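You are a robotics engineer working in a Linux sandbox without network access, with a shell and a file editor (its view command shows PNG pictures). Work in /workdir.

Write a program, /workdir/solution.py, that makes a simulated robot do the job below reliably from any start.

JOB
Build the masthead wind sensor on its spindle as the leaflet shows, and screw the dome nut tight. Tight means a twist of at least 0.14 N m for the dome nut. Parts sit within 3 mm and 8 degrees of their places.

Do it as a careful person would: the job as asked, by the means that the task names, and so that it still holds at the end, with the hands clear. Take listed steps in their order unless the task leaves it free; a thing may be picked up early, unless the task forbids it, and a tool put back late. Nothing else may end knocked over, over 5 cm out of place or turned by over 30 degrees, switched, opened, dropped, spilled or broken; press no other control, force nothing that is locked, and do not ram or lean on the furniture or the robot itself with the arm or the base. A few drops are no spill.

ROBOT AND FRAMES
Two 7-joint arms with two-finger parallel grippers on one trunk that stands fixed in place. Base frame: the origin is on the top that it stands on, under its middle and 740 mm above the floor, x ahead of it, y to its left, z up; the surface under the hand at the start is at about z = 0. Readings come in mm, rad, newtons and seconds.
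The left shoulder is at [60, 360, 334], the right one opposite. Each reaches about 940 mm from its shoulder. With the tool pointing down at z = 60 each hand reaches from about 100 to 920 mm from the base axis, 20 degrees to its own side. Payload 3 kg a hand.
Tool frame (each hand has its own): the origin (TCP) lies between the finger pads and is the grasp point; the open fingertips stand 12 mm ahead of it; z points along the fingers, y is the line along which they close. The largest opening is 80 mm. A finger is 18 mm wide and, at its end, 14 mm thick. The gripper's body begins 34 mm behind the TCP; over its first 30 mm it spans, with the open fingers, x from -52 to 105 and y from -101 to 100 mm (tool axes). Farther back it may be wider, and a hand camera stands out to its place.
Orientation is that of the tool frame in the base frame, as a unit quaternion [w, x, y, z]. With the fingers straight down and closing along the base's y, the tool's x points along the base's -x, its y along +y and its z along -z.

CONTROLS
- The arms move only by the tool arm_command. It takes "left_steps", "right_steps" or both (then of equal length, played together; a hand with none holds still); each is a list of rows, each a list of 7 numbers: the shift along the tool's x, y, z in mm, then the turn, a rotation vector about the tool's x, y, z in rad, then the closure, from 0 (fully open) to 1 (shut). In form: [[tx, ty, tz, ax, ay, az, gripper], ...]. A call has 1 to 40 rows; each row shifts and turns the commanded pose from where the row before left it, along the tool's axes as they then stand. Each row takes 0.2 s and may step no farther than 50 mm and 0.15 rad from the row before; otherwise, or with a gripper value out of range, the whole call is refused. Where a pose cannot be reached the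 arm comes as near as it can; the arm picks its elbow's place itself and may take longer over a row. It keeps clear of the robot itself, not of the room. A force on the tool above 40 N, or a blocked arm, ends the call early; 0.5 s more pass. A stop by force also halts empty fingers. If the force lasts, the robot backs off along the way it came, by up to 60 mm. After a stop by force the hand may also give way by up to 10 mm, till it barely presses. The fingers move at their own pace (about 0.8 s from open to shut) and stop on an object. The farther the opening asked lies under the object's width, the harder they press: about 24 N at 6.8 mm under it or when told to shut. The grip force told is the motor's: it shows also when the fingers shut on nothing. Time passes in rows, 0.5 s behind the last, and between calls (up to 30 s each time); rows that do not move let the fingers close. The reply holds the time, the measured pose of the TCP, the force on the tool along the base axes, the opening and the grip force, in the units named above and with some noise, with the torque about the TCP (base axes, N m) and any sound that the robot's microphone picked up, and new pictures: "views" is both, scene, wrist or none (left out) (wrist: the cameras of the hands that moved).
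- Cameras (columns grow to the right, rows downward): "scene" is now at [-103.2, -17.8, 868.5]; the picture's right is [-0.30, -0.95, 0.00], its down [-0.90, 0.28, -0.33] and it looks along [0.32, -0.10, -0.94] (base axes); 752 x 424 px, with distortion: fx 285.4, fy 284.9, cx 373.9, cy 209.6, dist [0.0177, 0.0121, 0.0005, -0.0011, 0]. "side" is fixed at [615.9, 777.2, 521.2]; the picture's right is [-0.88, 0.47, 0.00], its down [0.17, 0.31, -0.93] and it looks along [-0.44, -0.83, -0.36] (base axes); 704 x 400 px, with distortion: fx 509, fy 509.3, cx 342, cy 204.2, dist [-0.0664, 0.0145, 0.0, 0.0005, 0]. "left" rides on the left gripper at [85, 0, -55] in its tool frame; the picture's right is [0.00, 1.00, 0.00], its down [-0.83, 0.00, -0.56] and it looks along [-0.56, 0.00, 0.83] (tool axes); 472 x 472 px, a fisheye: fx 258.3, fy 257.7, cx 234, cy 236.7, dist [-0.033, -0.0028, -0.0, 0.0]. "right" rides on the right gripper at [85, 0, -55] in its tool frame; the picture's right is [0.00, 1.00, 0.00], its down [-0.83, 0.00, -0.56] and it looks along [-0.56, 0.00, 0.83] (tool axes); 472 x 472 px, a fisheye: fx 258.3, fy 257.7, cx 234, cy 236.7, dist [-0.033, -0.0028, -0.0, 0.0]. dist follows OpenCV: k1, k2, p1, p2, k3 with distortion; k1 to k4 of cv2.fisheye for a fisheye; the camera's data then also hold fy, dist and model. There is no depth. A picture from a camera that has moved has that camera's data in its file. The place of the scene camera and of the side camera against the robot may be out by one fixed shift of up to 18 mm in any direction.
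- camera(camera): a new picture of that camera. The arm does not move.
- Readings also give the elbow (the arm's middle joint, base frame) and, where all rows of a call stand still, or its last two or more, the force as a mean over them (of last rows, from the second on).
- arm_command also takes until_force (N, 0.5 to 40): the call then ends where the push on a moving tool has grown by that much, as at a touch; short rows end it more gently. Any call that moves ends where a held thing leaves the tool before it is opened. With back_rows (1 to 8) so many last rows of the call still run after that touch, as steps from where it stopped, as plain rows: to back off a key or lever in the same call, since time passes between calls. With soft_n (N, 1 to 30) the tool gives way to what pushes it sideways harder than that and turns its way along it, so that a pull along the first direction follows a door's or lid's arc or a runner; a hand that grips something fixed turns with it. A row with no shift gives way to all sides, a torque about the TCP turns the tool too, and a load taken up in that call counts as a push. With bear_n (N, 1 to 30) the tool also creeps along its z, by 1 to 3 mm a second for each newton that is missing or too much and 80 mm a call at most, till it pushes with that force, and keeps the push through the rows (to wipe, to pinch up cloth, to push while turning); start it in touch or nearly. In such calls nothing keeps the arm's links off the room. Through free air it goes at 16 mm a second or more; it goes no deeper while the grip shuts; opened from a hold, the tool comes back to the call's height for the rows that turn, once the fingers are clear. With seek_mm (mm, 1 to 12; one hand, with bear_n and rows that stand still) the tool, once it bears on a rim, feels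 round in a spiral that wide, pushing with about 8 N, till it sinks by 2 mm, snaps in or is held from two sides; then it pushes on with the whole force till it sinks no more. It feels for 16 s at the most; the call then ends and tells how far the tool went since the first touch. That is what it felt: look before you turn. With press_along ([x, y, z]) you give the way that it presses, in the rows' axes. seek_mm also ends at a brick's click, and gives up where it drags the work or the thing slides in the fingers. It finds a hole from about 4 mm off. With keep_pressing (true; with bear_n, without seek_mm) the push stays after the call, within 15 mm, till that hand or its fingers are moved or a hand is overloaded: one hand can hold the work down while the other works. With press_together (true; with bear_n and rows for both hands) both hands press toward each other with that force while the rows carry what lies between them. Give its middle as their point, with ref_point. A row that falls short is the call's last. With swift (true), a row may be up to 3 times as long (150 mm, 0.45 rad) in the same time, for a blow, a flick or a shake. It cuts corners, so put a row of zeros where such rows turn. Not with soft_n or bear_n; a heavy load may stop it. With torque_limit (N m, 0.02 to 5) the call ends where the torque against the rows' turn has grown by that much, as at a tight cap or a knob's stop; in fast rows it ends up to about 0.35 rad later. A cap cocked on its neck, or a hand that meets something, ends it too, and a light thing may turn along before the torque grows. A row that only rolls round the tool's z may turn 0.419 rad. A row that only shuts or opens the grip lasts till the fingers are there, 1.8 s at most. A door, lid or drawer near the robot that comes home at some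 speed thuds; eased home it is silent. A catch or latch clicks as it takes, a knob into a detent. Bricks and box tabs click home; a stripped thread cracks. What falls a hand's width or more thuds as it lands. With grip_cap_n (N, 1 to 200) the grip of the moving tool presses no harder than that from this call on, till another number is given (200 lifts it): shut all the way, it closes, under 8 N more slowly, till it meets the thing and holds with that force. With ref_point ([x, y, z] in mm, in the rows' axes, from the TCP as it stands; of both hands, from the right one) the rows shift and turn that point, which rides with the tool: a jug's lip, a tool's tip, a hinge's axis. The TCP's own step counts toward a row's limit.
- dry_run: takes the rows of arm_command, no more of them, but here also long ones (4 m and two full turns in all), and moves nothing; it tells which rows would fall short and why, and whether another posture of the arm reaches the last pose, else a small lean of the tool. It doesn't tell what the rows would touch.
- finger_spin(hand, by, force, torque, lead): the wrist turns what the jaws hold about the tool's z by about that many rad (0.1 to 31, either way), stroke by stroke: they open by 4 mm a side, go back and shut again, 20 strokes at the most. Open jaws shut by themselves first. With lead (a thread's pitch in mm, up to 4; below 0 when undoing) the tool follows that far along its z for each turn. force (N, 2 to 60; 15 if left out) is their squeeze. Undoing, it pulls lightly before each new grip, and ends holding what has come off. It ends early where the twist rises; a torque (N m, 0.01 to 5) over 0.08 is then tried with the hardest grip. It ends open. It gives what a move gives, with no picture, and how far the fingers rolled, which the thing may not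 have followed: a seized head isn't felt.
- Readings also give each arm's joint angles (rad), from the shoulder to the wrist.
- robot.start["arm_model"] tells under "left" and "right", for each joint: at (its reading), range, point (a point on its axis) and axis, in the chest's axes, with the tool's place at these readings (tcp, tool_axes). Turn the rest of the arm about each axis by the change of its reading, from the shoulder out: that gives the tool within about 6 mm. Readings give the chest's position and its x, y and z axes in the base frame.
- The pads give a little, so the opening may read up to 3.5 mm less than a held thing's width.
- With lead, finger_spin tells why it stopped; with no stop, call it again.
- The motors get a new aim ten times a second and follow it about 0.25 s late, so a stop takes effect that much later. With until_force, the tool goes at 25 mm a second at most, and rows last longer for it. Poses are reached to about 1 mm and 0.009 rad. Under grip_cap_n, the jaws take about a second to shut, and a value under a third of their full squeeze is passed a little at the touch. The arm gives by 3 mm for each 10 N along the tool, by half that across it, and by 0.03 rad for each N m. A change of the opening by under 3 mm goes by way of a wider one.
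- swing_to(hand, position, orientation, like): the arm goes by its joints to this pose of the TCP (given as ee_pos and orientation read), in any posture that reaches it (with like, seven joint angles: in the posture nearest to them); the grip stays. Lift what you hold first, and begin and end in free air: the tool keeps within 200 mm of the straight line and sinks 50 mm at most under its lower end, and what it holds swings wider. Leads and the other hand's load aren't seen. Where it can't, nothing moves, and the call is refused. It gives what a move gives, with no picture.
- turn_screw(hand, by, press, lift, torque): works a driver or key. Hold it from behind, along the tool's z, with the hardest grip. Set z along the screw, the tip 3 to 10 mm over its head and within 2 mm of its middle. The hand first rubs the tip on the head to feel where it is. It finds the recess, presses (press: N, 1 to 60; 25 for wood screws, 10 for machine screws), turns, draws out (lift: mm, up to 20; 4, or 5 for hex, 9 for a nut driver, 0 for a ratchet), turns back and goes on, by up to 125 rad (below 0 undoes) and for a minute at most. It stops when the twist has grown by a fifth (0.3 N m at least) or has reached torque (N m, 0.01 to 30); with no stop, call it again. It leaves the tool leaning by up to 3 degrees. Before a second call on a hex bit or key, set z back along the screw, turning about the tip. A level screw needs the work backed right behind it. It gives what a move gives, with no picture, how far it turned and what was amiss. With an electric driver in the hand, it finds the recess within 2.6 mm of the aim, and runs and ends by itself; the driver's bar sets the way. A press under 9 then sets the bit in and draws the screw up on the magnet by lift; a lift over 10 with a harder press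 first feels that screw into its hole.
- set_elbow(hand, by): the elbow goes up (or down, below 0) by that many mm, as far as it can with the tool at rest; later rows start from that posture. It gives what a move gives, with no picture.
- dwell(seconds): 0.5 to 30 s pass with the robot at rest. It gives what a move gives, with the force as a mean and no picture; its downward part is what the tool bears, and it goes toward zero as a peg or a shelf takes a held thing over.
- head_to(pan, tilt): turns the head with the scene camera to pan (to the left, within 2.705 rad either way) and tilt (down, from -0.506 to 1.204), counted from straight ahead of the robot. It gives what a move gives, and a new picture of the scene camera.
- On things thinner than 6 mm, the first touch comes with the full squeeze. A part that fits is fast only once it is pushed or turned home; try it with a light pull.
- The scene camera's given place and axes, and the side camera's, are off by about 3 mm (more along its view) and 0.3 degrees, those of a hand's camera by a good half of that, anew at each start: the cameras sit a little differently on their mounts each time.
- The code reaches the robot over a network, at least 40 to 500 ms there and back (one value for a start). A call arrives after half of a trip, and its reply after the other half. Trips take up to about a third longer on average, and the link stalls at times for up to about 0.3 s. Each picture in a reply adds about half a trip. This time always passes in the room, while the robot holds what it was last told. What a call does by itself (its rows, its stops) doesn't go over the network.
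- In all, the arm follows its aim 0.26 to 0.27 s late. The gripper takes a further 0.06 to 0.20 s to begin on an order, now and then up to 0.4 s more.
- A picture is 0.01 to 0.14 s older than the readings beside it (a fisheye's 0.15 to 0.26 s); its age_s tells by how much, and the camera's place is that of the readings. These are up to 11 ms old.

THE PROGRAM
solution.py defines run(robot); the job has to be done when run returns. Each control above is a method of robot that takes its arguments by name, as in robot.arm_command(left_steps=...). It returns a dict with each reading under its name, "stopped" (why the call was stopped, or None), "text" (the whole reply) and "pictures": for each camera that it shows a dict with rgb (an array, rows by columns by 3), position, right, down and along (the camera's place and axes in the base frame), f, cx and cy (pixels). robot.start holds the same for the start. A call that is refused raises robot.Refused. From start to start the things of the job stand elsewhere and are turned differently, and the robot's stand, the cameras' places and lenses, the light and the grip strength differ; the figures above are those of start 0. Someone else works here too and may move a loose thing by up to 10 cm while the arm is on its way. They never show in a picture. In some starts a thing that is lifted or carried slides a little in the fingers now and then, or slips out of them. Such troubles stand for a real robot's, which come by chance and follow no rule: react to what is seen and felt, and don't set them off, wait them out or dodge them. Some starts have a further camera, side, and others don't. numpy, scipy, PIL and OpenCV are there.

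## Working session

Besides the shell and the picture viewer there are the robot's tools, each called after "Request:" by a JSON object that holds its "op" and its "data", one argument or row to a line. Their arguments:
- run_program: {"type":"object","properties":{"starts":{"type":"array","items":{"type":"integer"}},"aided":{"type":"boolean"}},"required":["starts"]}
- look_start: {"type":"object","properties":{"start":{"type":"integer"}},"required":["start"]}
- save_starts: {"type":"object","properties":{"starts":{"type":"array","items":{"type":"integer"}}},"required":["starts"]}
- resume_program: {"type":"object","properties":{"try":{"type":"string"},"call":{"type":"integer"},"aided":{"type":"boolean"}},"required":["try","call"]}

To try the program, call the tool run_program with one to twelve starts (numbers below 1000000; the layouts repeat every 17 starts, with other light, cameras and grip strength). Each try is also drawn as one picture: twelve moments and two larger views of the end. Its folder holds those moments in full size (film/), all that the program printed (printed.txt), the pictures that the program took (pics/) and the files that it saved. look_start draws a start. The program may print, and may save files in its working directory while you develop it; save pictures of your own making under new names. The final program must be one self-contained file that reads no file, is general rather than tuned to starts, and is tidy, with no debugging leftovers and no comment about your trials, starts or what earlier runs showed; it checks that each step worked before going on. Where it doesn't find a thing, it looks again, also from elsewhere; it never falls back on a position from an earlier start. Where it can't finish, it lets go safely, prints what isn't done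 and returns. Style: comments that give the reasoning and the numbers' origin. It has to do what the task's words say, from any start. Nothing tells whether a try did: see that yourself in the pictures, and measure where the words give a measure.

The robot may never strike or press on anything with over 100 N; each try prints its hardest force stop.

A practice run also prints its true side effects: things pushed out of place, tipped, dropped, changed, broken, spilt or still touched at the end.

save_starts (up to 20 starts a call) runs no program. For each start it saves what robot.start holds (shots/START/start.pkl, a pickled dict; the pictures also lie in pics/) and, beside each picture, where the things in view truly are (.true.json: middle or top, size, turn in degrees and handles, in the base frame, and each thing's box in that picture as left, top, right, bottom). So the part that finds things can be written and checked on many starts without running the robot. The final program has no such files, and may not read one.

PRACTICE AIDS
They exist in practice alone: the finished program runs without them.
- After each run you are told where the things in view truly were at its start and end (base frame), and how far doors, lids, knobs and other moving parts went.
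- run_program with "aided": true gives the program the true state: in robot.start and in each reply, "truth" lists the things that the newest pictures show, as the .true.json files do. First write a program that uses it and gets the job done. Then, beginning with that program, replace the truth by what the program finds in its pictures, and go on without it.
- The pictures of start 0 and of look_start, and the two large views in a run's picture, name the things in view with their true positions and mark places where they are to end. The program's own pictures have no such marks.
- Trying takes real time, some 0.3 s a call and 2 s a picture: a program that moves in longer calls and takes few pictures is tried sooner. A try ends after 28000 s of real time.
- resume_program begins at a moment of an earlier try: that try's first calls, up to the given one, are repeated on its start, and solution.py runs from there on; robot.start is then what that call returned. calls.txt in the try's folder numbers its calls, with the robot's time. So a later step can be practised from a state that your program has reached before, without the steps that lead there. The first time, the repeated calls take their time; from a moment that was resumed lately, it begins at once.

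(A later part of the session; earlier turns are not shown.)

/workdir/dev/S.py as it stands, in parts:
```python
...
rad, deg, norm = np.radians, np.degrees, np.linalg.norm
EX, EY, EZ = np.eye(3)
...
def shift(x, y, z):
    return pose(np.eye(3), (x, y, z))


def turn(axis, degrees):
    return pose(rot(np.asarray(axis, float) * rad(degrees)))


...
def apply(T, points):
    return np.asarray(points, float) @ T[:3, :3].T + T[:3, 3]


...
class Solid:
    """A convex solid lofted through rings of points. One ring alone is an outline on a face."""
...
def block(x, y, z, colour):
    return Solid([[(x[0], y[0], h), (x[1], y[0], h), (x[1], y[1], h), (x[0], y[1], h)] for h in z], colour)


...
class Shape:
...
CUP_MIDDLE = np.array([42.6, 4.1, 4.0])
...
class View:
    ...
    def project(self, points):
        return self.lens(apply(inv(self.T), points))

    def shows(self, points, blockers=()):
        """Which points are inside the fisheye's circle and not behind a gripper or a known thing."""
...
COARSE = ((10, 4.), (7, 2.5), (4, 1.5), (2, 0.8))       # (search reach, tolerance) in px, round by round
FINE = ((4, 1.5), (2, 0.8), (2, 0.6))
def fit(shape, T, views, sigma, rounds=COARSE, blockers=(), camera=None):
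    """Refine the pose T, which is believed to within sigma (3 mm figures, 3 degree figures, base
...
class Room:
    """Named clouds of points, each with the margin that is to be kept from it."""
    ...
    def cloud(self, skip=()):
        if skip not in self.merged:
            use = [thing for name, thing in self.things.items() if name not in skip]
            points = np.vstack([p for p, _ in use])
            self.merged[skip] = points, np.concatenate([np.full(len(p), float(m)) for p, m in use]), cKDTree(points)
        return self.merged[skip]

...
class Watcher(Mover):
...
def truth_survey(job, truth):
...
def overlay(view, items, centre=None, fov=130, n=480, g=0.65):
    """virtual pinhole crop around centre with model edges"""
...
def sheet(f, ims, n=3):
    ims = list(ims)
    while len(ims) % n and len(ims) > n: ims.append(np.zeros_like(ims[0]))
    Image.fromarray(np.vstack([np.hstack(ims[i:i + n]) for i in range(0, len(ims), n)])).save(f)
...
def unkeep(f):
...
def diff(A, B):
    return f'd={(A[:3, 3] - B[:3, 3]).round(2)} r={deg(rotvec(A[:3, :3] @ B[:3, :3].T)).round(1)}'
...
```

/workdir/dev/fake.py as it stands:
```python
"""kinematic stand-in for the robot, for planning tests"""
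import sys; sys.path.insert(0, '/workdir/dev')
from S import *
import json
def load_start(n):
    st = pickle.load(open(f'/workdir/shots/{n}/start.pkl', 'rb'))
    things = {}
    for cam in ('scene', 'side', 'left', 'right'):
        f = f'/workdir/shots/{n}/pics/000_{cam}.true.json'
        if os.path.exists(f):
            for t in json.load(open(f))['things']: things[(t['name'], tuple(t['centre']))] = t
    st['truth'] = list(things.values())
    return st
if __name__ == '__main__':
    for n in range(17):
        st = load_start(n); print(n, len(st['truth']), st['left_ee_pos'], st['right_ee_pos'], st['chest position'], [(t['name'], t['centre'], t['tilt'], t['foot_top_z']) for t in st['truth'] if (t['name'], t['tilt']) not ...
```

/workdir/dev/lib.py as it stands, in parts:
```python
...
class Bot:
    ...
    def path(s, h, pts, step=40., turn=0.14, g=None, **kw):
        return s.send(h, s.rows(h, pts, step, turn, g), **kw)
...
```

Request:
{"op": "run_program", "data": {
  "starts": [17,18,19,20,21,22,23,24,25,26,27,28],
  "aided": true
}}

```text
start 17: the program ran to its end; ended at 31 s after 20 calls; force stops 0; side effects: none; picture: runs/018_start17/film.png
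truly, at the start (base frame, mm): vane hub middle [87.0, 25.0, 15.0], turned 118.0 degrees; spacer collar middle [91.0, 165.0, 8.0], turned 43.0 degrees; cup hub middle [317.0, -32.0, 15.0], turned -93.0 degrees; tail fin middle [218.0, 272.0, 34.0], turned 0.0 degrees; nose weight middle [278.0, 140.0, 7.0], turned 136.0 degrees; cup arm middle [306.0, -355.0, 7.0], turned -5.0 degrees; cup arm middle [302.0, -181.0, 7.0], turned 70.0 degrees; cup arm middle [82.0, -108.0, 7.0], turned 153.0 degrees; dome nut middle [165.0, -161.0, 11.0], turned -70.0 degrees; leaflet middle [470.0, 33.0, 133.0], turned -88.0 degrees
truly, at the end (base frame, mm): vane hub middle [87.0, 25.0, 15.0], turned 118.0 degrees; spacer collar middle [91.0, 165.0, 8.0], turned 43.0 degrees; cup hub middle [317.0, -32.0, 15.0], turned -93.0 degrees; tail fin middle [218.0, 272.0, 34.0], turned 0.0 degrees; nose weight middle [278.0, 140.0, 7.0], turned 136.0 degrees; cup arm middle [306.0, -355.0, 7.0], turned -5.0 degrees; cup arm middle [302.0, -181.0, 7.0], turned 70.0 degrees; cup arm middle [82.0, -108.0, 7.0], turned 153.0 degrees; dome nut middle [165.0, -161.0, 11.0], turned -70.0 degrees; leaflet middle [470.0, 33.0, 133.0], turned -88.0 degrees
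left 420 230 0
left 230 320 0
left 230 80 0
right 420 230 0
right 230 320 0
right 230 80 0
20 30.2

start 18: the program ran to its end; ended at 25 s after 20 calls; force stops 0; side effects: none; picture: runs/018_start18/film.png
truly, at the start (base frame, mm): vane hub middle [176.0, 187.0, 15.0], turned 12.0 degrees; spacer collar middle [425.0, 21.0, 8.0], turned 177.0 degrees; cup hub middle [282.0, -142.0, 15.0], turned -109.0 degrees; tail fin middle [318.0, 272.0, 34.0], turned 0.0 degrees; nose weight middle [313.0, 196.0, 7.0], turned 19.0 degrees; cup arm middle [458.0, -57.0, 7.0], turned 129.0 degrees; cup arm middle [321.0, 39.0, 8.0], turned 65.0 degrees; cup arm middle [403.0, -395.0, 7.0], turned 49.0 degrees; dome nut middle [182.0, -137.0, 11.0], turned -6.0 degrees; leaflet middle [633.0, -70.0, 133.0], turned -99.0 degrees
truly, at the end (base frame, mm): vane hub middle [176.0, 187.0, 15.0], turned 12.0 degrees; spacer collar middle [425.0, 21.0, 8.0], turned 177.0 degrees; cup hub middle [282.0, -142.0, 15.0], turned -109.0 degrees; tail fin middle [318.0, 272.0, 34.0], turned 0.0 degrees; nose weight middle [313.0, 196.0, 7.0], turned 19.0 degrees; cup arm middle [458.0, -57.0, 7.0], turned 129.0 degrees; cup arm middle [321.0, 39.0, 8.0], turned 65.0 degrees; cup arm middle [403.0, -395.0, 7.0], turned 49.0 degrees; dome nut middle [182.0, -137.0, 11.0], turned -6.0 degrees
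left 420 230 0
left 230 320 0
left 230 80 0
right 420 230 0
right 230 320 0
right 230 80 0
20 24.5

start 19: the program ran to its end; ended at 27 s after 20 calls; force stops 0; side effects: none; picture: runs/018_start19/film.png
truly, at the start (base frame, mm): vane hub middle [274.0, -157.0, 15.0], turned 32.0 degrees; spacer collar middle [132.0, 164.0, 8.0], turned 140.0 degrees; cup hub middle [461.0, 19.0, 15.0], turned 30.0 degrees; tail fin middle [318.0, 272.0, 34.0], turned 0.0 degrees; nose weight middle [380.0, 96.0, 7.0], turned 94.0 degrees; cup arm middle [166.0, -50.0, 7.0], turned -17.0 degrees; cup arm middle [371.0, -185.0, 7.0], turned -31.0 degrees; cup arm middle [171.0, -97.0, 7.0], turned 151.0 degrees; dome nut middle [439.0, 176.0, 11.0], turned 133.0 degrees; leaflet middle [648.0, -41.0, 133.0], turned -85.0 degrees
truly, at the end (base frame, mm): vane hub middle [274.0, -157.0, 15.0], turned 32.0 degrees; spacer collar middle [132.0, 164.0, 8.0], turned 140.0 degrees; cup hub middle [461.0, 19.0, 15.0], turned 30.0 degrees; tail fin middle [318.0, 272.0, 34.0], turned 0.0 degrees; nose weight middle [380.0, 96.0, 7.0], turned 94.0 degrees; cup arm middle [166.0, -50.0, 7.0], turned -17.0 degrees; cup arm middle [371.0, -185.0, 7.0], turned -31.0 degrees; cup arm middle [171.0, -97.0, 7.0], turned 151.0 degrees; dome nut middle [439.0, 176.0, 11.0], turned 133.0 degrees
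left 420 230 0
left 230 320 0
left 230 80 0
right 420 230 0
right 230 320 0
right 230 80 0
20 26.1

start 20: the program ran to its end; ended at 24 s after 20 calls; force stops 0; side effects: none; picture: runs/018_start20/film.png
truly, at the start (base frame, mm): vane hub middle [312.0, 202.0, 15.0], turned 174.0 degrees; spacer collar middle [321.0, 304.0, 8.0], turned 101.0 degrees; cup hub middle [272.0, -36.0, 15.0], turned -82.0 degrees; tail fin middle [318.0, 372.0, 34.0], turned 0.0 degrees; nose weight middle [393.0, 230.0, 7.0], turned 167.0 degrees; cup arm middle [208.0, 122.0, 7.0], turned 59.0 degrees; cup arm middle [72.0, -133.0, 7.0], turned -114.0 degrees; cup arm middle [445.0, 12.0, 7.0], turned 161.0 degrees; dome nut middle [351.0, -52.0, 11.0], turned -75.0 degrees; leaflet middle [673.0, 56.0, 133.0], turned -93.0 degrees
truly, at the end (base frame, mm): vane hub middle [312.0, 202.0, 15.0], turned 174.0 degrees; spacer collar middle [321.0, 304.0, 8.0], turned 101.0 degrees; cup hub middle [272.0, -36.0, 15.0], turned -82.0 degrees; tail fin middle [318.0, 372.0, 34.0], turned 0.0 degrees; nose weight middle [393.0, 230.0, 7.0], turned 167.0 degrees; cup arm middle [208.0, 122.0, 7.0], turned 59.0 degrees; cup arm middle [72.0, -133.0, 7.0], turned -114.0 degrees; cup arm middle [445.0, 12.0, 7.0], turned 161.0 degrees; dome nut middle [351.0, -52.0, 11.0], turned -75.0 degrees
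left 420 230 0
left 230 320 0
left 230 80 0
right 420 230 0
right 230 320 0
right 230 80 0
20 23.6

start 21: the program ran to its end; ended at 32 s after 20 calls; force stops 0; side effects: none; picture: runs/018_start21/film.png
truly, at the start (base frame, mm): vane hub middle [354.0, -150.0, 15.0], turned 98.0 degrees; spacer collar middle [245.0, 153.0, 8.0], turned 141.0 degrees; cup hub middle [137.0, -2.0, 15.0], turned 146.0 degrees; tail fin middle [268.0, 322.0, 34.0], turned 0.0 degrees; nose weight middle [228.0, 35.0, 12.0], turned 34.0 degrees; cup arm middle [344.0, 193.0, 7.0], turned 124.0 degrees; cup arm middle [221.0, -264.0, 7.0], turned 114.0 degrees; cup arm middle [310.0, -92.0, 7.0], turned 98.0 degrees; dome nut middle [374.0, -9.0, 11.0], turned -88.0 degrees; leaflet middle [561.0, -94.0, 133.0], turned -95.0 degrees
truly, at the end (base frame, mm): vane hub middle [354.0, -150.0, 15.0], turned 98.0 degrees; spacer collar middle [245.0, 153.0, 8.0], turned 141.0 degrees; cup hub middle [137.0, -2.0, 15.0], turned 146.0 degrees; tail fin middle [268.0, 322.0, 34.0], turned 0.0 degrees; nose weight middle [228.0, 35.0, 12.0], turned 34.0 degrees; cup arm middle [344.0, 193.0, 7.0], turned 124.0 degrees; cup arm middle [221.0, -264.0, 7.0], turned 114.0 degrees; cup arm middle [310.0, -92.0, 7.0], turned 98.0 degrees; dome nut middle [374.0, -9.0, 11.0], turned -88.0 degrees; leaflet middle [561.0, -94.0, 133.0], turned -95.0 degrees
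left 420 230 0
left 230 320 0
left 230 80 0
right 420 230 0
right 230 320 0
right 230 80 0
20 31.6

start 22: the program ran to its end; ended at 26 s after 20 calls; force stops 0; side effects: none; picture: runs/018_start22/film.png
truly, at the start (base frame, mm): vane hub middle [344.0, 267.0, 15.0], turned 119.0 degrees; spacer collar middle [234.0, 145.0, 8.0], turned 1.0 degrees; cup hub middle [399.0, -75.0, 15.0], turned -48.0 degrees; tail fin middle [318.0, 322.0, 34.0], turned 0.0 degrees; nose weight middle [369.0, 162.0, 7.0], turned 52.0 degrees; cup arm middle [286.0, -25.0, 9.0], turned -162.0 degrees; cup arm middle [398.0, -232.0, 7.0], turned 36.0 degrees; cup arm middle [221.0, -356.0, 7.0], turned -145.0 degrees; dome nut middle [239.0, -150.0, 11.0], turned -104.0 degrees; leaflet middle [670.0, -71.0, 133.0], turned -86.0 degrees
truly, at the end (base frame, mm): vane hub middle [344.0, 267.0, 15.0], turned 119.0 degrees; spacer collar middle [234.0, 145.0, 8.0], turned 1.0 degrees; cup hub middle [399.0, -75.0, 15.0], turned -48.0 degrees; tail fin middle [318.0, 322.0, 34.0], turned 0.0 degrees; nose weight middle [369.0, 162.0, 7.0], turned 52.0 degrees; cup arm middle [286.0, -25.0, 9.0], turned -162.0 degrees; cup arm middle [398.0, -232.0, 7.0], turned 36.0 degrees; cup arm middle [221.0, -356.0, 7.0], turned -145.0 degrees; dome nut middle [239.0, -150.0, 11.0], turned -104.0 degrees
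left 420 230 0
left 230 320 0
left 230 80 0
right 420 230 0
right 230 320 0
right 230 80 0
20 25.4

start 23: the program ran to its end; ended at 30 s after 20 calls; force stops 0; side effects: none; picture: runs/018_start23/film.png
truly, at the start (base frame, mm): vane hub middle [364.0, -113.0, 15.0], turned -174.0 degrees; spacer collar middle [199.0, 121.0, 8.0], turned -1.0 degrees; cup hub middle [411.0, 134.0, 15.0], turned 83.0 degrees; tail fin middle [318.0, 372.0, 34.0], turned 0.0 degrees; nose weight middle [365.0, -46.0, 7.0], turned 11.0 degrees; cup arm middle [494.0, -260.0, 7.0], turned 151.0 degrees; cup arm middle [327.0, -7.0, 7.0], turned 15.0 degrees; cup arm middle [365.0, -303.0, 7.0], turned -50.0 degrees; dome nut middle [214.0, -144.0, 11.0], turned -40.0 degrees; leaflet middle [583.0, -3.0, 133.0], turned -94.0 degrees
truly, at the end (base frame, mm): vane hub middle [364.0, -113.0, 15.0], turned -174.0 degrees; spacer collar middle [199.0, 121.0, 8.0], turned -1.0 degrees; cup hub middle [411.0, 134.0, 15.0], turned 83.0 degrees; tail fin middle [318.0, 372.0, 34.0], turned 0.0 degrees; nose weight middle [365.0, -46.0, 7.0], turned 11.0 degrees; cup arm middle [494.0, -260.0, 7.0], turned 151.0 degrees; cup arm middle [327.0, -7.0, 7.0], turned 15.0 degrees; cup arm middle [365.0, -303.0, 7.0], turned -50.0 degrees; dome nut middle [214.0, -144.0, 11.0], turned -40.0 degrees; leaflet middle [583.0, -3.0, 133.0], turned -94.0 degrees
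left 420 230 0
left 230 320 0
left 230 80 0
right 420 230 0
right 230 320 0
right 230 80 0
20 28.9

start 24: the program ran to its end; ended at 31 s after 20 calls; force stops 0; side effects: none; picture: runs/018_start24/film.png
truly, at the start (base frame, mm): vane hub middle [258.0, 204.0, 15.0], turned 75.0 degrees; spacer collar middle [336.0, 198.0, 8.0], turned 131.0 degrees; cup hub middle [114.0, -92.0, 15.0], turned 18.0 degrees; tail fin middle [318.0, 372.0, 34.0], turned 0.0 degrees; nose weight middle [151.0, 26.0, 7.0], turned 176.0 degrees; cup arm middle [405.0, -213.0, 7.0], turned 1.0 degrees; cup arm middle [372.0, -312.0, 7.0], turned 36.0 degrees; cup arm middle [386.0, -7.0, 7.0], turned -129.0 degrees; dome nut middle [205.0, -57.0, 11.0], turned -68.0 degrees; leaflet middle [621.0, 131.0, 133.0], turned -101.0 degrees
truly, at the end (base frame, mm): vane hub middle [258.0, 204.0, 15.0], turned 75.0 degrees; spacer collar middle [336.0, 198.0, 8.0], turned 131.0 degrees; cup hub middle [114.0, -92.0, 15.0], turned 18.0 degrees; tail fin middle [318.0, 372.0, 34.0], turned 0.0 degrees; nose weight middle [151.0, 26.0, 7.0], turned 176.0 degrees; cup arm middle [405.0, -213.0, 7.0], turned 1.0 degrees; cup arm middle [372.0, -312.0, 7.0], turned 36.0 degrees; cup arm middle [386.0, -7.0, 7.0], turned -129.0 degrees; dome nut middle [205.0, -57.0, 11.0], turned -68.0 degrees
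left 420 230 0
left 230 320 0
left 230 80 0
right 420 230 0
right 230 320 0
right 230 80 0
20 30.3

start 25: the program ran to its end; ended at 27 s after 20 calls; force stops 0; side effects: none; picture: runs/018_start25/film.png
truly, at the start (base frame, mm): vane hub middle [372.0, 102.0, 15.0], turned 130.0 degrees; spacer collar middle [160.0, -65.0, 8.0], turned -12.0 degrees; cup hub middle [167.0, 81.0, 15.0], turned -155.0 degrees; tail fin middle [318.0, 222.0, 34.0], turned 0.0 degrees; nose weight middle [500.0, 134.0, 7.0], turned -43.0 degrees; cup arm middle [469.0, 69.0, 7.0], turned 153.0 degrees; cup arm middle [328.0, -187.0, 7.0], turned 159.0 degrees; cup arm middle [440.0, -184.0, 7.0], turned 123.0 degrees; dome nut middle [352.0, -457.0, 11.0], turned 92.0 degrees; leaflet middle [640.0, -130.0, 133.0], turned -91.0 degrees
truly, at the end (base frame, mm): vane hub middle [372.0, 102.0, 15.0], turned 130.0 degrees; spacer collar middle [160.0, -65.0, 8.0], turned -12.0 degrees; cup hub middle [167.0, 81.0, 15.0], turned -155.0 degrees; tail fin middle [318.0, 222.0, 34.0], turned 0.0 degrees; nose weight middle [500.0, 134.0, 7.0], turned -43.0 degrees; cup arm middle [469.0, 69.0, 7.0], turned 153.0 degrees; cup arm middle [328.0, -187.0, 7.0], turned 159.0 degrees; cup arm middle [440.0, -184.0, 7.0], turned 123.0 degrees; dome nut middle [352.0, -457.0, 11.0], turned 92.0 degrees
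left 420 230 0
left 230 320 0
left 230 80 0
right 420 230 0
right 230 320 0
right 230 80 0
20 26.2

start 26: the program ran to its end; ended at 28 s after 20 calls; force stops 0; side effects: none; picture: runs/018_start26/film.png
truly, at the start (base frame, mm): vane hub middle [377.0, 204.0, 15.0], turned 68.0 degrees; spacer collar middle [430.0, -86.0, 8.0], turned -166.0 degrees; cup hub middle [168.0, 45.0, 15.0], turned -7.0 degrees; tail fin middle [318.0, 272.0, 34.0], turned 0.0 degrees; nose weight middle [177.0, -13.0, 7.0], turned -159.0 degrees; cup arm middle [375.0, -137.0, 7.0], turned 111.0 degrees; cup arm middle [255.0, -221.0, 7.0], turned 42.0 degrees; cup arm middle [429.0, -223.0, 7.0], turned 105.0 degrees; dome nut middle [167.0, -98.0, 11.0], turned 171.0 degrees; leaflet middle [647.0, -146.0, 133.0], turned -80.0 degrees
truly, at the end (base frame, mm): vane hub middle [377.0, 204.0, 15.0], turned 68.0 degrees; spacer collar middle [430.0, -86.0, 8.0], turned -166.0 degrees; cup hub middle [168.0, 45.0, 15.0], turned -7.0 degrees; tail fin middle [318.0, 272.0, 34.0], turned 0.0 degrees; nose weight middle [177.0, -13.0, 7.0], turned -159.0 degrees; cup arm middle [375.0, -137.0, 7.0], turned 111.0 degrees; cup arm middle [255.0, -221.0, 7.0], turned 42.0 degrees; cup arm middle [429.0, -223.0, 7.0], turned 105.0 degrees; dome nut middle [167.0, -98.0, 11.0], turned 171.0 degrees
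left 420 230 0
left 230 320 0
left 230 80 0
right 420 230 0
right 230 320 0
right 230 80 0
20 27.2

start 27: the program ran to its end; ended at 31 s after 20 calls; force stops 0; side effects: none; picture: runs/018_start27/film.png
truly, at the start (base frame, mm): vane hub middle [160.0, 190.0, 15.0], turned 1.0 degrees; spacer collar middle [375.0, 196.0, 8.0], turned -28.0 degrees; cup hub middle [202.0, 36.0, 15.0], turned 126.0 degrees; tail fin middle [318.0, 372.0, 34.0], turned 0.0 degrees; nose weight middle [331.0, -14.0, 7.0], turned 37.0 degrees; cup arm middle [367.0, -60.0, 7.0], turned -168.0 degrees; cup arm middle [417.0, -321.0, 7.0], turned 19.0 degrees; cup arm middle [425.0, 89.0, 7.0], turned 23.0 degrees; dome nut middle [214.0, -90.0, 11.0], turned 72.0 degrees; leaflet middle [615.0, 41.0, 133.0], turned -98.0 degrees
truly, at the end (base frame, mm): vane hub middle [160.0, 190.0, 15.0], turned 1.0 degrees; spacer collar middle [375.0, 196.0, 8.0], turned -28.0 degrees; cup hub middle [202.0, 36.0, 15.0], turned 126.0 degrees; tail fin middle [318.0, 372.0, 34.0], turned 0.0 degrees; nose weight middle [331.0, -14.0, 7.0], turned 37.0 degrees; cup arm middle [367.0, -60.0, 7.0], turned -168.0 degrees; cup arm middle [417.0, -321.0, 7.0], turned 19.0 degrees; cup arm middle [425.0, 89.0, 7.0], turned 23.0 degrees; dome nut middle [214.0, -90.0, 11.0], turned 72.0 degrees
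left 420 230 0
left 230 320 0
left 230 80 0
right 420 230 0
right 230 320 0
right 230 80 0
20 30.4

start 28: the program ran to its end; ended at 28 s after 20 calls; force stops 0; side effects: none; picture: runs/018_start28/film.png
truly, at the start (base frame, mm): vane hub middle [300.0, 150.0, 15.0], turned 167.0 degrees; spacer collar middle [87.0, -55.0, 8.0], turned -99.0 degrees; cup hub middle [311.0, -227.0, 15.0], turned 75.0 degrees; tail fin middle [268.0, 272.0, 34.0], turned 0.0 degrees; nose weight middle [388.0, 6.0, 7.0], turned -141.0 degrees; cup arm middle [260.0, -161.0, 7.0], turned 4.0 degrees; cup arm middle [413.0, -97.0, 7.0], turned 27.0 degrees; cup arm middle [113.0, -182.0, 7.0], turned 67.0 degrees; dome nut middle [392.0, 102.0, 11.0], turned -73.0 degrees; leaflet middle [578.0, 91.0, 133.0], turned -95.0 degrees
truly, at the end (base frame, mm): vane hub middle [300.0, 150.0, 15.0], turned 167.0 degrees; spacer collar middle [87.0, -55.0, 8.0], turned -99.0 degrees; cup hub middle [311.0, -227.0, 15.0], turned 75.0 degrees; tail fin middle [268.0, 272.0, 34.0], turned 0.0 degrees; nose weight middle [388.0, 6.0, 7.0], turned -141.0 degrees; cup arm middle [260.0, -161.0, 7.0], turned 4.0 degrees; cup arm middle [413.0, -97.0, 7.0], turned 27.0 degrees; cup arm middle [113.0, -182.0, 7.0], turned 67.0 degrees; dome nut middle [392.0, 102.0, 11.0], turned -73.0 degrees; leaflet middle [578.0, 91.0, 133.0], turned -95.0 degrees
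left 420 230 0
left 230 320 0
left 230 80 0
right 420 230 0
right 230 320 0
right 230 80 0
20 27.8
```

Request:
{"op": "run_program", "data": {
  "starts": [29,30,31,32,33],
  "aided": true
}}

```text
start 29: the program ran to its end; ended at 26 s after 20 calls; force stops 0; side effects: none; picture: runs/019_start29/film.png
truly, at the start (base frame, mm): vane hub middle [155.0, 46.0, 15.0], turned -151.0 degrees; spacer collar middle [321.0, -107.0, 8.0], turned 32.0 degrees; cup hub middle [192.0, -217.0, 15.0], turned 115.0 degrees; tail fin middle [268.0, 322.0, 34.0], turned 0.0 degrees; nose weight middle [378.0, 77.0, 7.0], turned -4.0 degrees; cup arm middle [234.0, -46.0, 7.0], turned -154.0 degrees; cup arm middle [139.0, -69.0, 7.0], turned -76.0 degrees; cup arm middle [441.0, -139.0, 7.0], turned 86.0 degrees; dome nut middle [98.0, 124.0, 11.0], turned -7.0 degrees; leaflet middle [596.0, -44.0, 133.0], turned -97.0 degrees
truly, at the end (base frame, mm): vane hub middle [155.0, 46.0, 15.0], turned -151.0 degrees; spacer collar middle [321.0, -107.0, 8.0], turned 32.0 degrees; cup hub middle [192.0, -217.0, 15.0], turned 115.0 degrees; tail fin middle [268.0, 322.0, 34.0], turned 0.0 degrees; nose weight middle [378.0, 77.0, 7.0], turned -4.0 degrees; cup arm middle [234.0, -46.0, 7.0], turned -154.0 degrees; cup arm middle [139.0, -69.0, 7.0], turned -76.0 degrees; cup arm middle [441.0, -139.0, 7.0], turned 86.0 degrees; dome nut middle [98.0, 124.0, 11.0], turned -7.0 degrees; leaflet middle [596.0, -44.0, 133.0], turned -97.0 degrees
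left 420 230 0
left 230 320 0
left 230 80 0
right 420 230 0
right 230 320 0
right 230 80 0
20 25.9

start 30: the program ran to its end; ended at 31 s after 21 calls; force stops 0; side effects: none; picture: runs/019_start30/film.png
truly, at the start (base frame, mm): vane hub middle [207.0, 142.0, 15.0], turned 164.0 degrees; spacer collar middle [470.0, 312.0, 8.0], turned 133.0 degrees; cup hub middle [321.0, 196.0, 15.0], turned -73.0 degrees; tail fin middle [318.0, 322.0, 34.0], turned 0.0 degrees; nose weight middle [127.0, 237.0, 7.0], turned -126.0 degrees; cup arm middle [247.0, -54.0, 7.0], turned 80.0 degrees; cup arm middle [115.0, 58.0, 7.0], turned -123.0 degrees; cup arm middle [386.0, -77.0, 7.0], turned -80.0 degrees; dome nut middle [296.0, 115.0, 11.0], turned -109.0 degrees; leaflet middle [648.0, 6.0, 133.0], turned -87.0 degrees
truly, at the end (base frame, mm): vane hub middle [207.0, 142.0, 15.0], turned 164.0 degrees; spacer collar middle [470.0, 312.0, 8.0], turned 133.0 degrees; cup hub middle [321.0, 196.0, 15.0], turned -73.0 degrees; tail fin middle [318.0, 322.0, 34.0], turned 0.0 degrees; nose weight middle [127.0, 237.0, 7.0], turned -126.0 degrees; cup arm middle [247.0, -54.0, 7.0], turned 80.0 degrees; cup arm middle [115.0, 58.0, 7.0], turned -123.0 degrees; cup arm middle [386.0, -77.0, 7.0], turned -80.0 degrees; dome nut middle [296.0, 115.0, 11.0], turned -109.0 degrees
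left 420 230 0
left 230 320 0
left 230 80 0
right 420 230 0
right 230 320 0
right 230 80 0
21 30.3

start 31: the program ran to its end; ended at 27 s after 20 calls; force stops 0; side effects: none; picture: runs/019_start31/film.png
truly, at the start (base frame, mm): vane hub middle [398.0, 318.0, 15.0], turned 174.0 degrees; spacer collar middle [155.0, 138.0, 8.0], turned -129.0 degrees; cup hub middle [157.0, 241.0, 15.0], turned 42.0 degrees; tail fin middle [268.0, 422.0, 34.0], turned 0.0 degrees; nose weight middle [311.0, 112.0, 10.0], turned 136.0 degrees; cup arm middle [329.0, 16.0, 7.0], turned 46.0 degrees; cup arm middle [186.0, -252.0, 7.0], turned -60.0 degrees; cup arm middle [416.0, 81.0, 7.0], turned 94.0 degrees; dome nut middle [196.0, -7.0, 11.0], turned -57.0 degrees; leaflet middle [549.0, 84.0, 133.0], turned -88.0 degrees
truly, at the end (base frame, mm): vane hub middle [398.0, 318.0, 15.0], turned 174.0 degrees; spacer collar middle [155.0, 138.0, 8.0], turned -129.0 degrees; cup hub middle [157.0, 241.0, 15.0], turned 42.0 degrees; tail fin middle [268.0, 422.0, 34.0], turned 0.0 degrees; nose weight middle [311.0, 112.0, 10.0], turned 136.0 degrees; cup arm middle [329.0, 16.0, 7.0], turned 46.0 degrees; cup arm middle [186.0, -252.0, 7.0], turned -60.0 degrees; cup arm middle [416.0, 81.0, 7.0], turned 94.0 degrees; dome nut middle [196.0, -7.0, 11.0], turned -57.0 degrees; leaflet middle [549.0, 84.0, 133.0], turned -88.0 degrees
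left 420 230 0
left 230 320 0
left 230 80 0
right 420 230 0
right 230 320 0
right 230 80 0
20 26.7

start 32: the program ran to its end; ended at 31 s after 20 calls; force stops 0; side effects: none; picture: runs/019_start32/film.png
truly, at the start (base frame, mm): vane hub middle [206.0, 216.0, 15.0], turned 62.0 degrees; spacer collar middle [196.0, 386.0, 8.0], turned -169.0 degrees; cup hub middle [452.0, -120.0, 15.0], turned 106.0 degrees; tail fin middle [318.0, 372.0, 34.0], turned 0.0 degrees; nose weight middle [328.0, 210.0, 7.0], turned -1.0 degrees; cup arm middle [385.0, -141.0, 7.0], turned 149.0 degrees; cup arm middle [305.0, -309.0, 7.0], turned 95.0 degrees; cup arm middle [343.0, -83.0, 7.0], turned -91.0 degrees; dome nut middle [268.0, -32.0, 11.0], turned 135.0 degrees; leaflet middle [621.0, 32.0, 133.0], turned -93.0 degrees
truly, at the end (base frame, mm): vane hub middle [206.0, 216.0, 15.0], turned 62.0 degrees; spacer collar middle [196.0, 386.0, 8.0], turned -169.0 degrees; cup hub middle [452.0, -120.0, 15.0], turned 106.0 degrees; tail fin middle [318.0, 372.0, 34.0], turned 0.0 degrees; nose weight middle [328.0, 210.0, 7.0], turned -1.0 degrees; cup arm middle [385.0, -141.0, 7.0], turned 149.0 degrees; cup arm middle [305.0, -309.0, 7.0], turned 95.0 degrees; cup arm middle [343.0, -83.0, 7.0], turned -91.0 degrees; dome nut middle [268.0, -32.0, 11.0], turned 135.0 degrees
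left 420 230 0
left 230 320 0
left 230 80 0
right 420 230 0
right 230 320 0
right 230 80 0
20 30.5

start 33: the program ran to its end; ended at 25 s after 20 calls; force stops 0; side effects: none; picture: runs/019_start33/film.png
truly, at the start (base frame, mm): vane hub middle [114.0, 206.0, 15.0], turned -165.0 degrees; spacer collar middle [190.0, 143.0, 8.0], turned -69.0 degrees; cup hub middle [447.0, -146.0, 15.0], turned 47.0 degrees; tail fin middle [318.0, 272.0, 34.0], turned 0.0 degrees; nose weight middle [373.0, 117.0, 7.0], turned 159.0 degrees; cup arm middle [500.0, 6.0, 7.0], turned 85.0 degrees; cup arm middle [150.0, -12.0, 7.0], turned 45.0 degrees; cup arm middle [389.0, 25.0, 7.0], turned 173.0 degrees; dome nut middle [356.0, -166.0, 11.0], turned -151.0 degrees; leaflet middle [637.0, 0.0, 133.0], turned -98.0 degrees
truly, at the end (base frame, mm): vane hub middle [114.0, 206.0, 15.0], turned -165.0 degrees; spacer collar middle [190.0, 143.0, 8.0], turned -69.0 degrees; cup hub middle [447.0, -146.0, 15.0], turned 47.0 degrees; tail fin middle [318.0, 272.0, 34.0], turned 0.0 degrees; nose weight middle [373.0, 117.0, 7.0], turned 159.0 degrees; cup arm middle [500.0, 6.0, 7.0], turned 85.0 degrees; cup arm middle [150.0, -12.0, 7.0], turned 45.0 degrees; cup arm middle [389.0, 25.0, 7.0], turned 173.0 degrees; dome nut middle [356.0, -166.0, 11.0], turned -151.0 degrees
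left 420 230 0
left 230 320 0
left 230 80 0
right 420 230 0
right 230 320 0
right 230 80 0
20 24.6
```

```bash
cd /workdir && cat > dev/sv.py <<'EOF'
import sys; sys.path.insert(0, '/workdir/dev')
from fake import *
import glob
def survey_data(n):
    d = unkeep(glob.glob(f'/workdir/runs/01[89]_start{n + 17}/survey.pkl')[0]); return d['vs'], load_start(n)['truth']
EOF
python3 -c "
import sys; sys.path.insert(0,'dev')
from sv import *
vs,t=survey_data(0); sheet('v/a.png',[v.rgb for v in vs])
"
```

```text
(no output)
```

View /workdir/v/a.png

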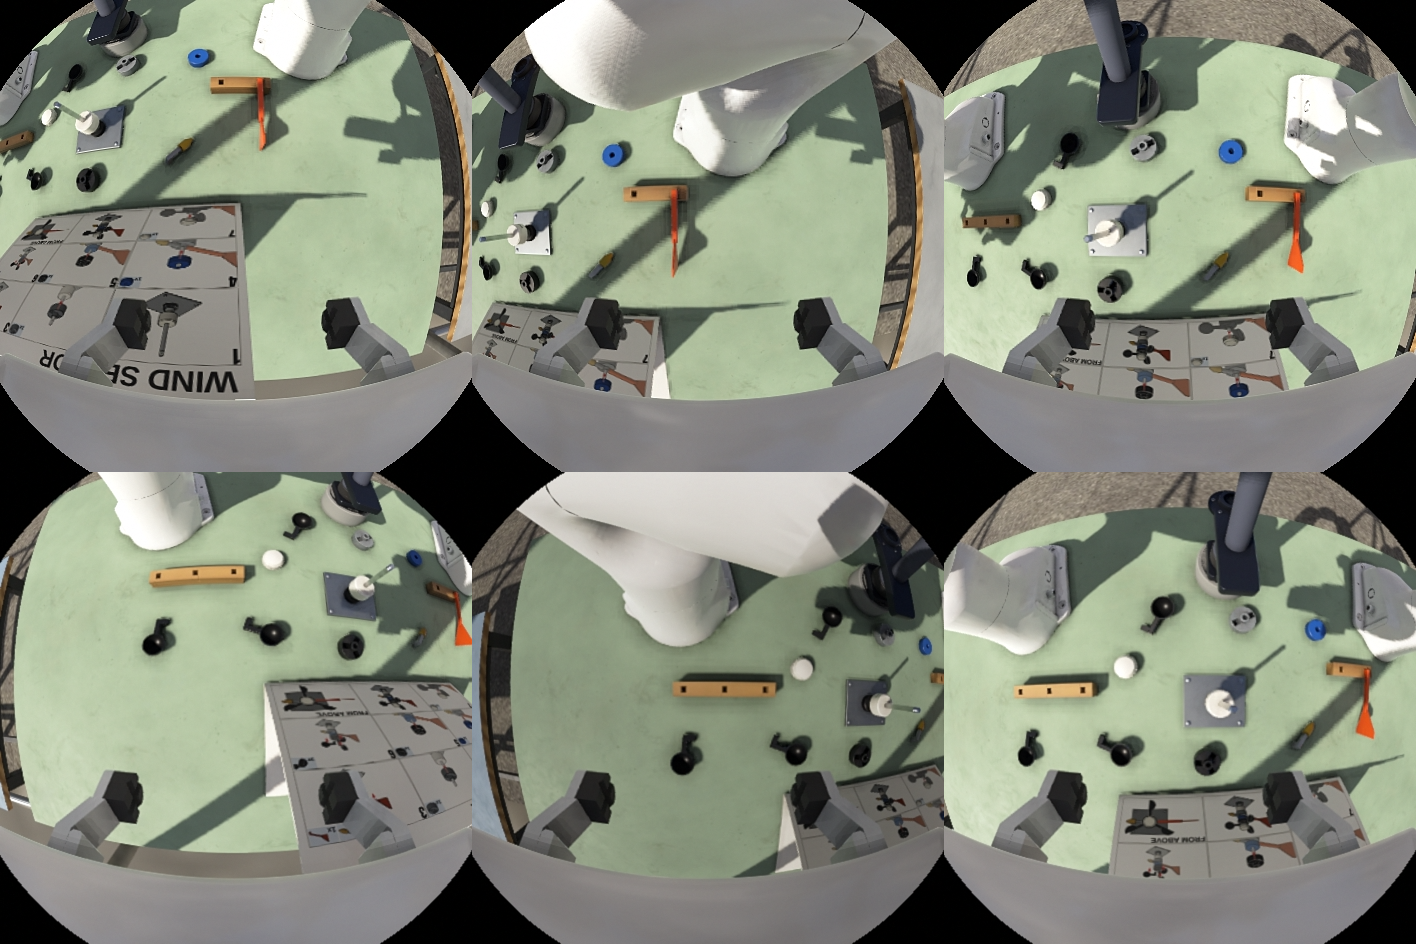

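```bash
cd /workdir && python3 -c "
import sys; sys.path.insert(0,'dev')
from sv import *
ims=[]
for n in range(1,17):
    vs,t=survey_data(n); ims.append(vs[2 if n%2 else 5].rgb[50:400,40:430])
sheet('v/a.png',ims,4)
"
```

```text
(no output)
```

View /workdir/v/a.png

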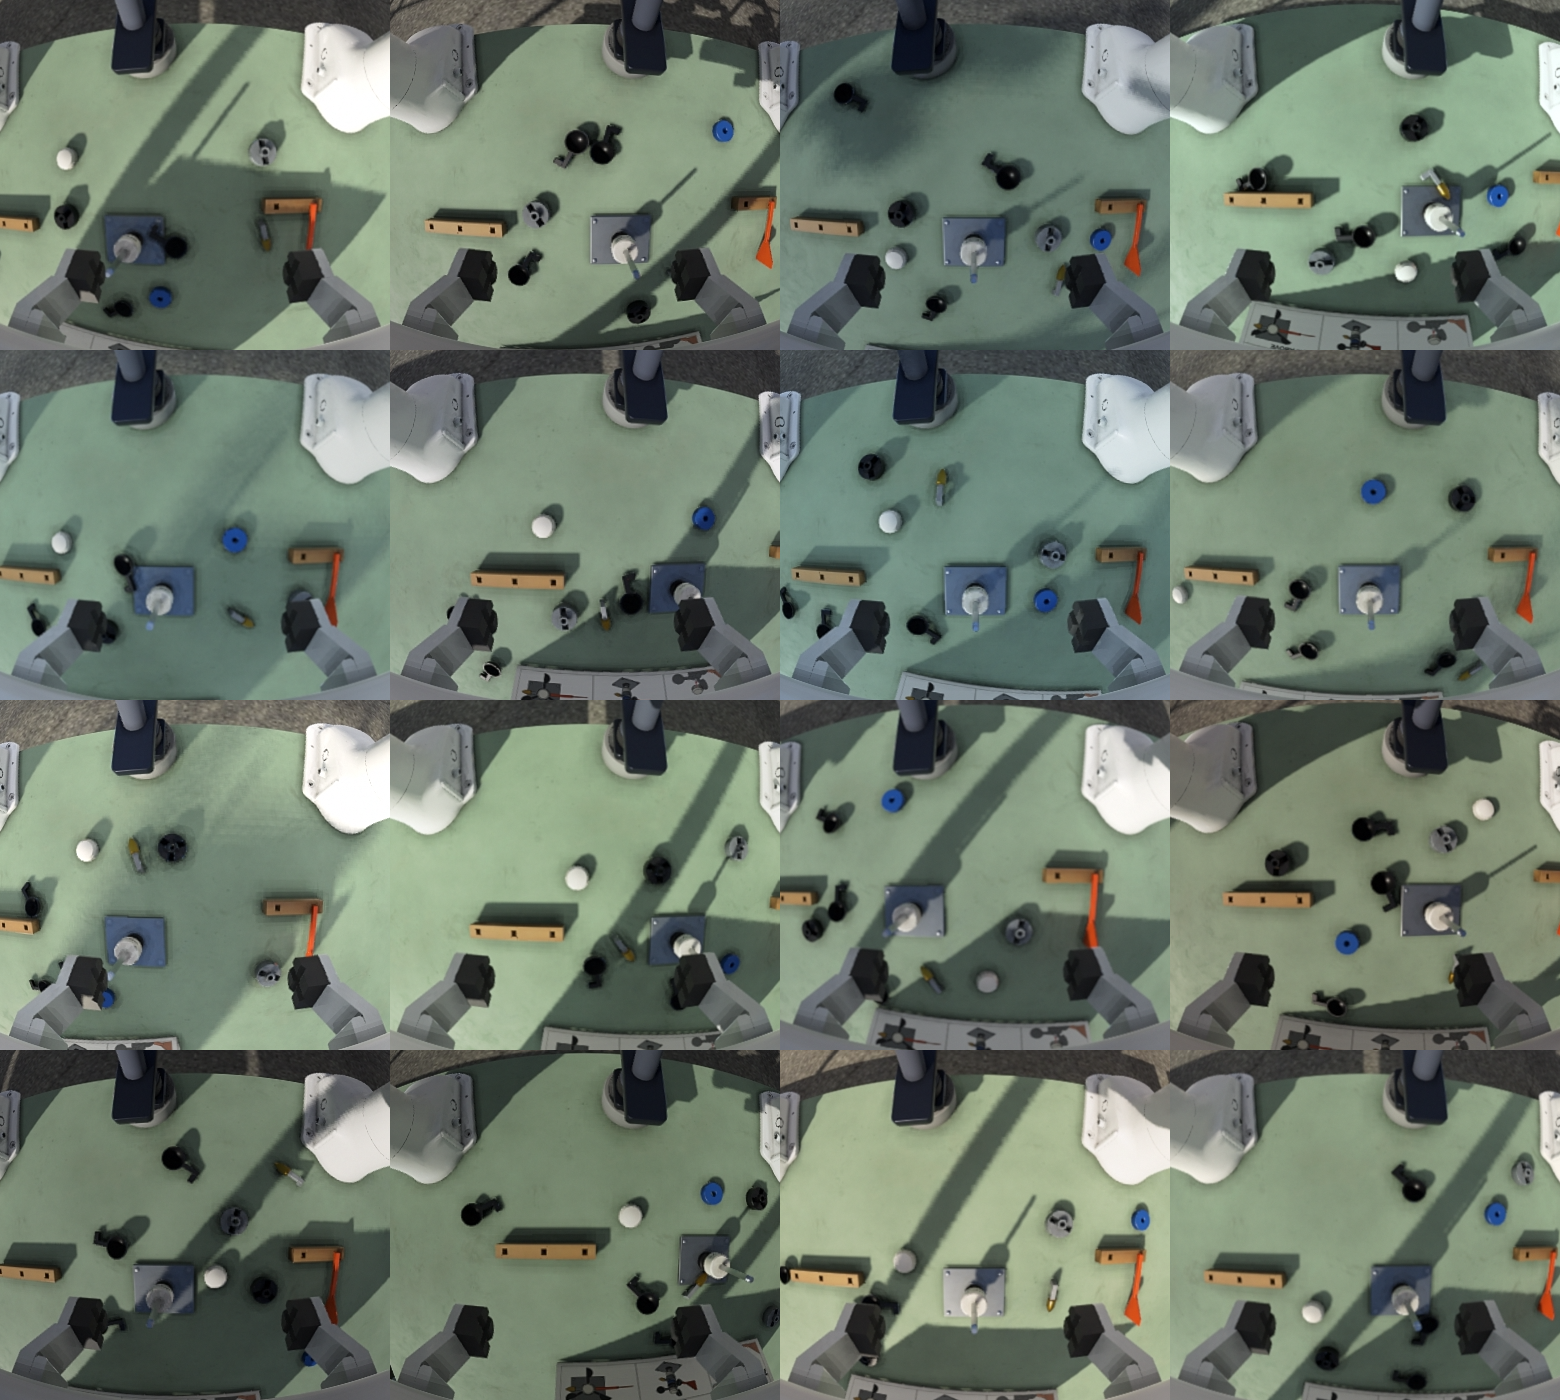

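```bash
cd /workdir && cat > dev/col.py <<'EOF'
from sv import *
def feats(rgb):
    L = np.log(cv2.GaussianBlur(rgb.astype(np.float32), (0, 0), 0.7) + 8)
    u = L[..., 1] - (L[..., 0] + L[..., 2]) / 2; w = L[..., 0] - L[..., 2]; l = L.mean(2)
    g = (u > 0.07) & (u < 0.35) & (np.abs(w) < 0.4) & (l > 3.6)
    u0, w0 = np.median(u[g]), np.median(w[g])
    m = (np.exp(-((u - u0) / (0.3 * u0)) ** 2) * (np.abs(w - w0) < 0.3) * (l > 3.5)).astype(np.float32) + 1e-6
    def loc(x): return sum(k * cv2.GaussianBlur(x * m, (0, 0), s) for s, k in ((6, 1), (20, .1))) / sum(k * cv2.GaussianBlur(m, (0, 0), s) for s, k in ((6, 1), (20, .1)))
    return np.dstack([u - loc(u), w - loc(w), l - loc(l), u, l]), u0, w0
if __name__ == '__main__':
    S_ = {}; U = []
    for n in range(17):
        vs, truth = survey_data(n); job = Watcher.__new__(Watcher); job.room = Room(); job.parts = {}; truth_survey(job, truth); B = job.base
        pts = {'plate': apply(B, [(x, y, 5) for x in (-30, 30) for y in (-38, 0, 38)]), 'housing': apply(B, [(0, 0, 55)]), 'wood': apply(B, [(-20, y, 20) for y in (-300, -240)] + [(-60, 260, 20)])}
        for p in job.parts.values():
            P = {'cup arm': [CUP_MIDDLE - (0, 6, 0), CUP_MIDDLE - (8, 6, 0), (10, 0, 4)], 'nose weight': [(10, 0, 4)], 'tail fin': [(40, 0, 4), (105, 0, 15)]}.get(p.kind, [(11 * np.cos(a), 11 * np.sin(a), 12) for a in range(6)])
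            pts[p.name] = apply(p.T, P)
            if p.kind == 'nose weight': pts['bullet'] = apply(p.T, [(36, 0, 4)])
        G = np.array([(x, y, 0) for x in range(140, 360, 20) for y in range(-260, 260, 20)], float)
        pts['table'] = G[job.room.cloud()[2].query(G)[0] > 35]
        for v in vs:
            F, u0, w0 = feats(v.rgb); U.append((u0, w0))
            for k, P in pts.items():
                uv = v.project(P); ok = v.shows(P) & (norm(uv - v.centre, axis=1) < 150) & (norm(P[:, :2] - v.T[:2, 3], axis=1) < 200)
                if ok.any(): S_.setdefault(k.rstrip(' 123'), []).append(np.c_[F[uv[ok, 1].round().astype(int), uv[ok, 0].round().astype(int)], np.full(ok.sum(), u0)])
    print('u0,w0', np.percentile(U, [0, 10, 50, 90, 100], axis=0).T)
    for k, a in S_.items():
        a = np.vstack(a); q = lambda x: np.percentile(x, [2, 15, 50, 85, 98])
        print(f'{k:14}{len(a):5} u/u0', q(a[:, 3] / a[:, 5]), 'dw', q(a[:, 1]), 'dl', q(a[:, 2]), 'l', q(np.exp(a[:, 4])).round())
EOF
cd dev && python3 col.py
```

```text
u0,w0 [[ 0.12  0.13  0.14  0.16  0.18]
 [-0.16 -0.07  0.04  0.1   0.13]]
tail fin         69 u/u0 [-2.03 -1.64 -0.96 -0.38 -0.16] dw [0.41 0.86 1.22 1.37 1.56] dl [-0.53 -0.35 -0.19 -0.04  0.11] l [ 56.  70.  93. 106. 139.]
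nose weight      32 u/u0 [-0.18 -0.09  0.05  0.16  1.03] dw [-0.14 -0.11 -0.07 -0.03  0.02] dl [-0.27  0.01  0.26  0.44  0.83] l [ 74.  86. 107. 156. 186.]
bullet           33 u/u0 [0.37 2.24 2.62 2.84 3.08] dw [0.07 0.89 0.98 1.13 1.26] dl [-0.74 -0.59 -0.34 -0.16  0.13] l [ 41.  48.  57.  75. 140.]
table          4529 u/u0 [0.89 0.97 1.01 1.05 1.08] dw [-0.02 -0.    0.    0.01  0.02] dl [-0.14 -0.01  0.01  0.03  0.15] l [ 81. 121. 140. 168. 215.]
wood            126 u/u0 [0.15 0.39 0.66 0.79 0.89] dw [0.46 0.53 0.58 0.62 0.65] dl [0.03 0.09 0.27 0.39 0.5 ] l [ 85. 103. 121. 140. 185.]
spacer collar   185 u/u0 [-0.19 -0.04  0.15  0.32  0.44] dw [-1.38 -1.35 -1.28 -1.21 -1.03] dl [-0.58 -0.48 -0.33 -0.2  -0.04] l [ 48.  67.  78.  94. 108.]
plate           228 u/u0 [-0.37 -0.22 -0.1   0.08  0.32] dw [-0.43 -0.39 -0.27 -0.08  0.05] dl [-0.44 -0.29 -0.07  0.18  0.5 ] l [ 54.  67.  92. 147. 198.]
housing          34 u/u0 [-0.04  0.06  0.17  0.22  0.31] dw [-0.01  0.    0.03  0.07  0.11] dl [-0.12 -0.04  0.11  0.24  0.64] l [ 65.  91. 133. 169. 198.]
vane hub        224 u/u0 [-0.23 -0.1   0.04  0.14  0.3 ] dw [-0.27 -0.16 -0.1  -0.07 -0.05] dl [-1.67 -1.06 -0.15  0.07  0.25] l [ 15.  33.  85. 119. 146.]
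cup hub         190 u/u0 [-0.75 -0.39 -0.1   0.09  0.4 ] dw [-0.36 -0.25 -0.14 -0.06 -0.01] dl [-2.27 -1.91 -1.16 -0.91 -0.66] l [ 9. 12. 25. 37. 49.]
cup arm         256 u/u0 [-0.67 -0.35 -0.05  0.2   0.48] dw [-0.31 -0.22 -0.14 -0.05  0.02] dl [-2.29 -2.14 -1.73 -0.75 -0.2 ] l [ 9. 10. 14. 39. 84.]
dome nut        186 u/u0 [-0.08  0.    0.1   0.18  0.27] dw [-0.06 -0.02  0.02  0.06  0.1 ] dl [0.28 0.48 0.58 0.77 1.14] l [136. 171. 205. 237. 260.]
```

```bash
cd /workdir
python3 - <<'EOF'
import sys; sys.path.insert(0,'/workdir/dev')
from sv import *
# measure leaflet and racks against their guessed models
ims=[]
for n in (0,4,11):
    vs,truth=survey_data(n); job = Watcher.__new__(Watcher); job.room = Room(); job.parts = {}; truth_survey(job, truth); B=job.base
    L=[t for t in truth if t['name']=='leaflet'][0]; TL = shift(*L['centre'][:2], 0) @ turn(EZ, L['yaw'] + 90) @ shift(-96,0,0)
    sh=Shape(Solid([[(0,-210,0),(0,210,0),(124,210,265),(124,-210,265)][::-1]]))
    T,s=fit(sh,TL,vs,(10,10,.01,.01,5,3),COARSE+FINE); print('leaflet',diff(T,TL),s)
    if n==0: ims+=[overlay(v,[(sh,T)],None,700,460) for v in (vs[0],vs[3],vs[5])]
    for nm,(x,y) in (('L',((-73,-48),(207,310))),('R',((-33,-8),(-352,-188)))):
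        c=shift(np.mean(x),np.mean(y),0); best=[]
        for hw in (10,11,12):
          for hl in np.ptp(y)/2+np.array([-3,-1.5,0,1.5]):
            for h in (20,22,24,26):
                r=Shape(block((-hw,hw),(-hl,hl),(0,h),'wood')); T,s=fit(r,B@c,vs,(4,4,.01,.01,.01,1),COARSE[2:]); best.append((s,hw,hl,h,T[:2,3]-B[:2,3]))
        print(nm,sorted(best,key=lambda b:-b[0])[:3])
sheet('/workdir/v/a.png',ims)
EOF
```

```text
leaflet d=[-0.45 -0.7   0.47] r=[0.  0.4 0.2] 0.6106527964484886
L [(np.float64(0.7131746779101759), 11, np.float64(50.0), 20, array([-60.2 , 259.81])), (np.float64(0.6946818368754211), 11, np.float64(48.5), 20, array([-60.22, 258.34])), (np.float64(0.6935191741145573), 11, np.float64(51.5), 20, array([-60.2 , 259.87]))]
R [(np.float64(0.8177862273203863), 11, np.float64(79.0), 22, array([ -20.43, -273.19])), (np.float64(0.804502378993154), 11, np.float64(79.0), 24, array([ -20.19, -272.91])), (np.float64(0.7991162684378329), 11, np.float64(80.5), 22, array([ -20.43, -270.47]))]
leaflet d=[-0.2  -1.57  5.26] r=[ 0.   4.5 -0.1] 0.8139768205208039
L [(np.float64(0.8282138251783697), 11, np.float64(50.0), 24, array([-59.17, 259.61])), (np.float64(0.8166711829766994), 11, np.float64(50.0), 22, array([-59.24, 259.52])), (np.float64(0.8055109455415123), 11, np.float64(51.5), 22, array([-59.24, 260.1 ]))]
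R [(np.float64(0.7726213406247054), 10, np.float64(79.0), 26, array([ -18.58, -270.78])), (np.float64(0.7653764841848701), 10, np.float64(79.0), 24, array([ -18.51, -271.61])), (np.float64(0.7422174903028892), 10, np.float64(80.5), 26, array([ -18.56, -272.32]))]
leaflet d=[-1.37 -2.45  5.97] r=[0.  5.1 0.2] 0.6204733940112747
L [(np.float64(0.815416651392952), 11, np.float64(50.0), 22, array([-61.13, 260.02])), (np.float64(0.8128941304187867), 11, np.float64(50.0), 24, array([-61.13, 259.71])), (np.float64(0.7968062780684737), 11, np.float64(51.5), 22, array([-61.13, 261.06]))]
R [(np.float64(0.6377621204755123), 10, np.float64(79.0), 26, array([ -18.93, -273.93])), (np.float64(0.611606597214395), 10, np.float64(82.0), 26, array([ -18.91, -270.37])), (np.float64(0.6097090646976278), 10, np.float64(80.5), 26, array([ -18.9 , -271.38]))]
```

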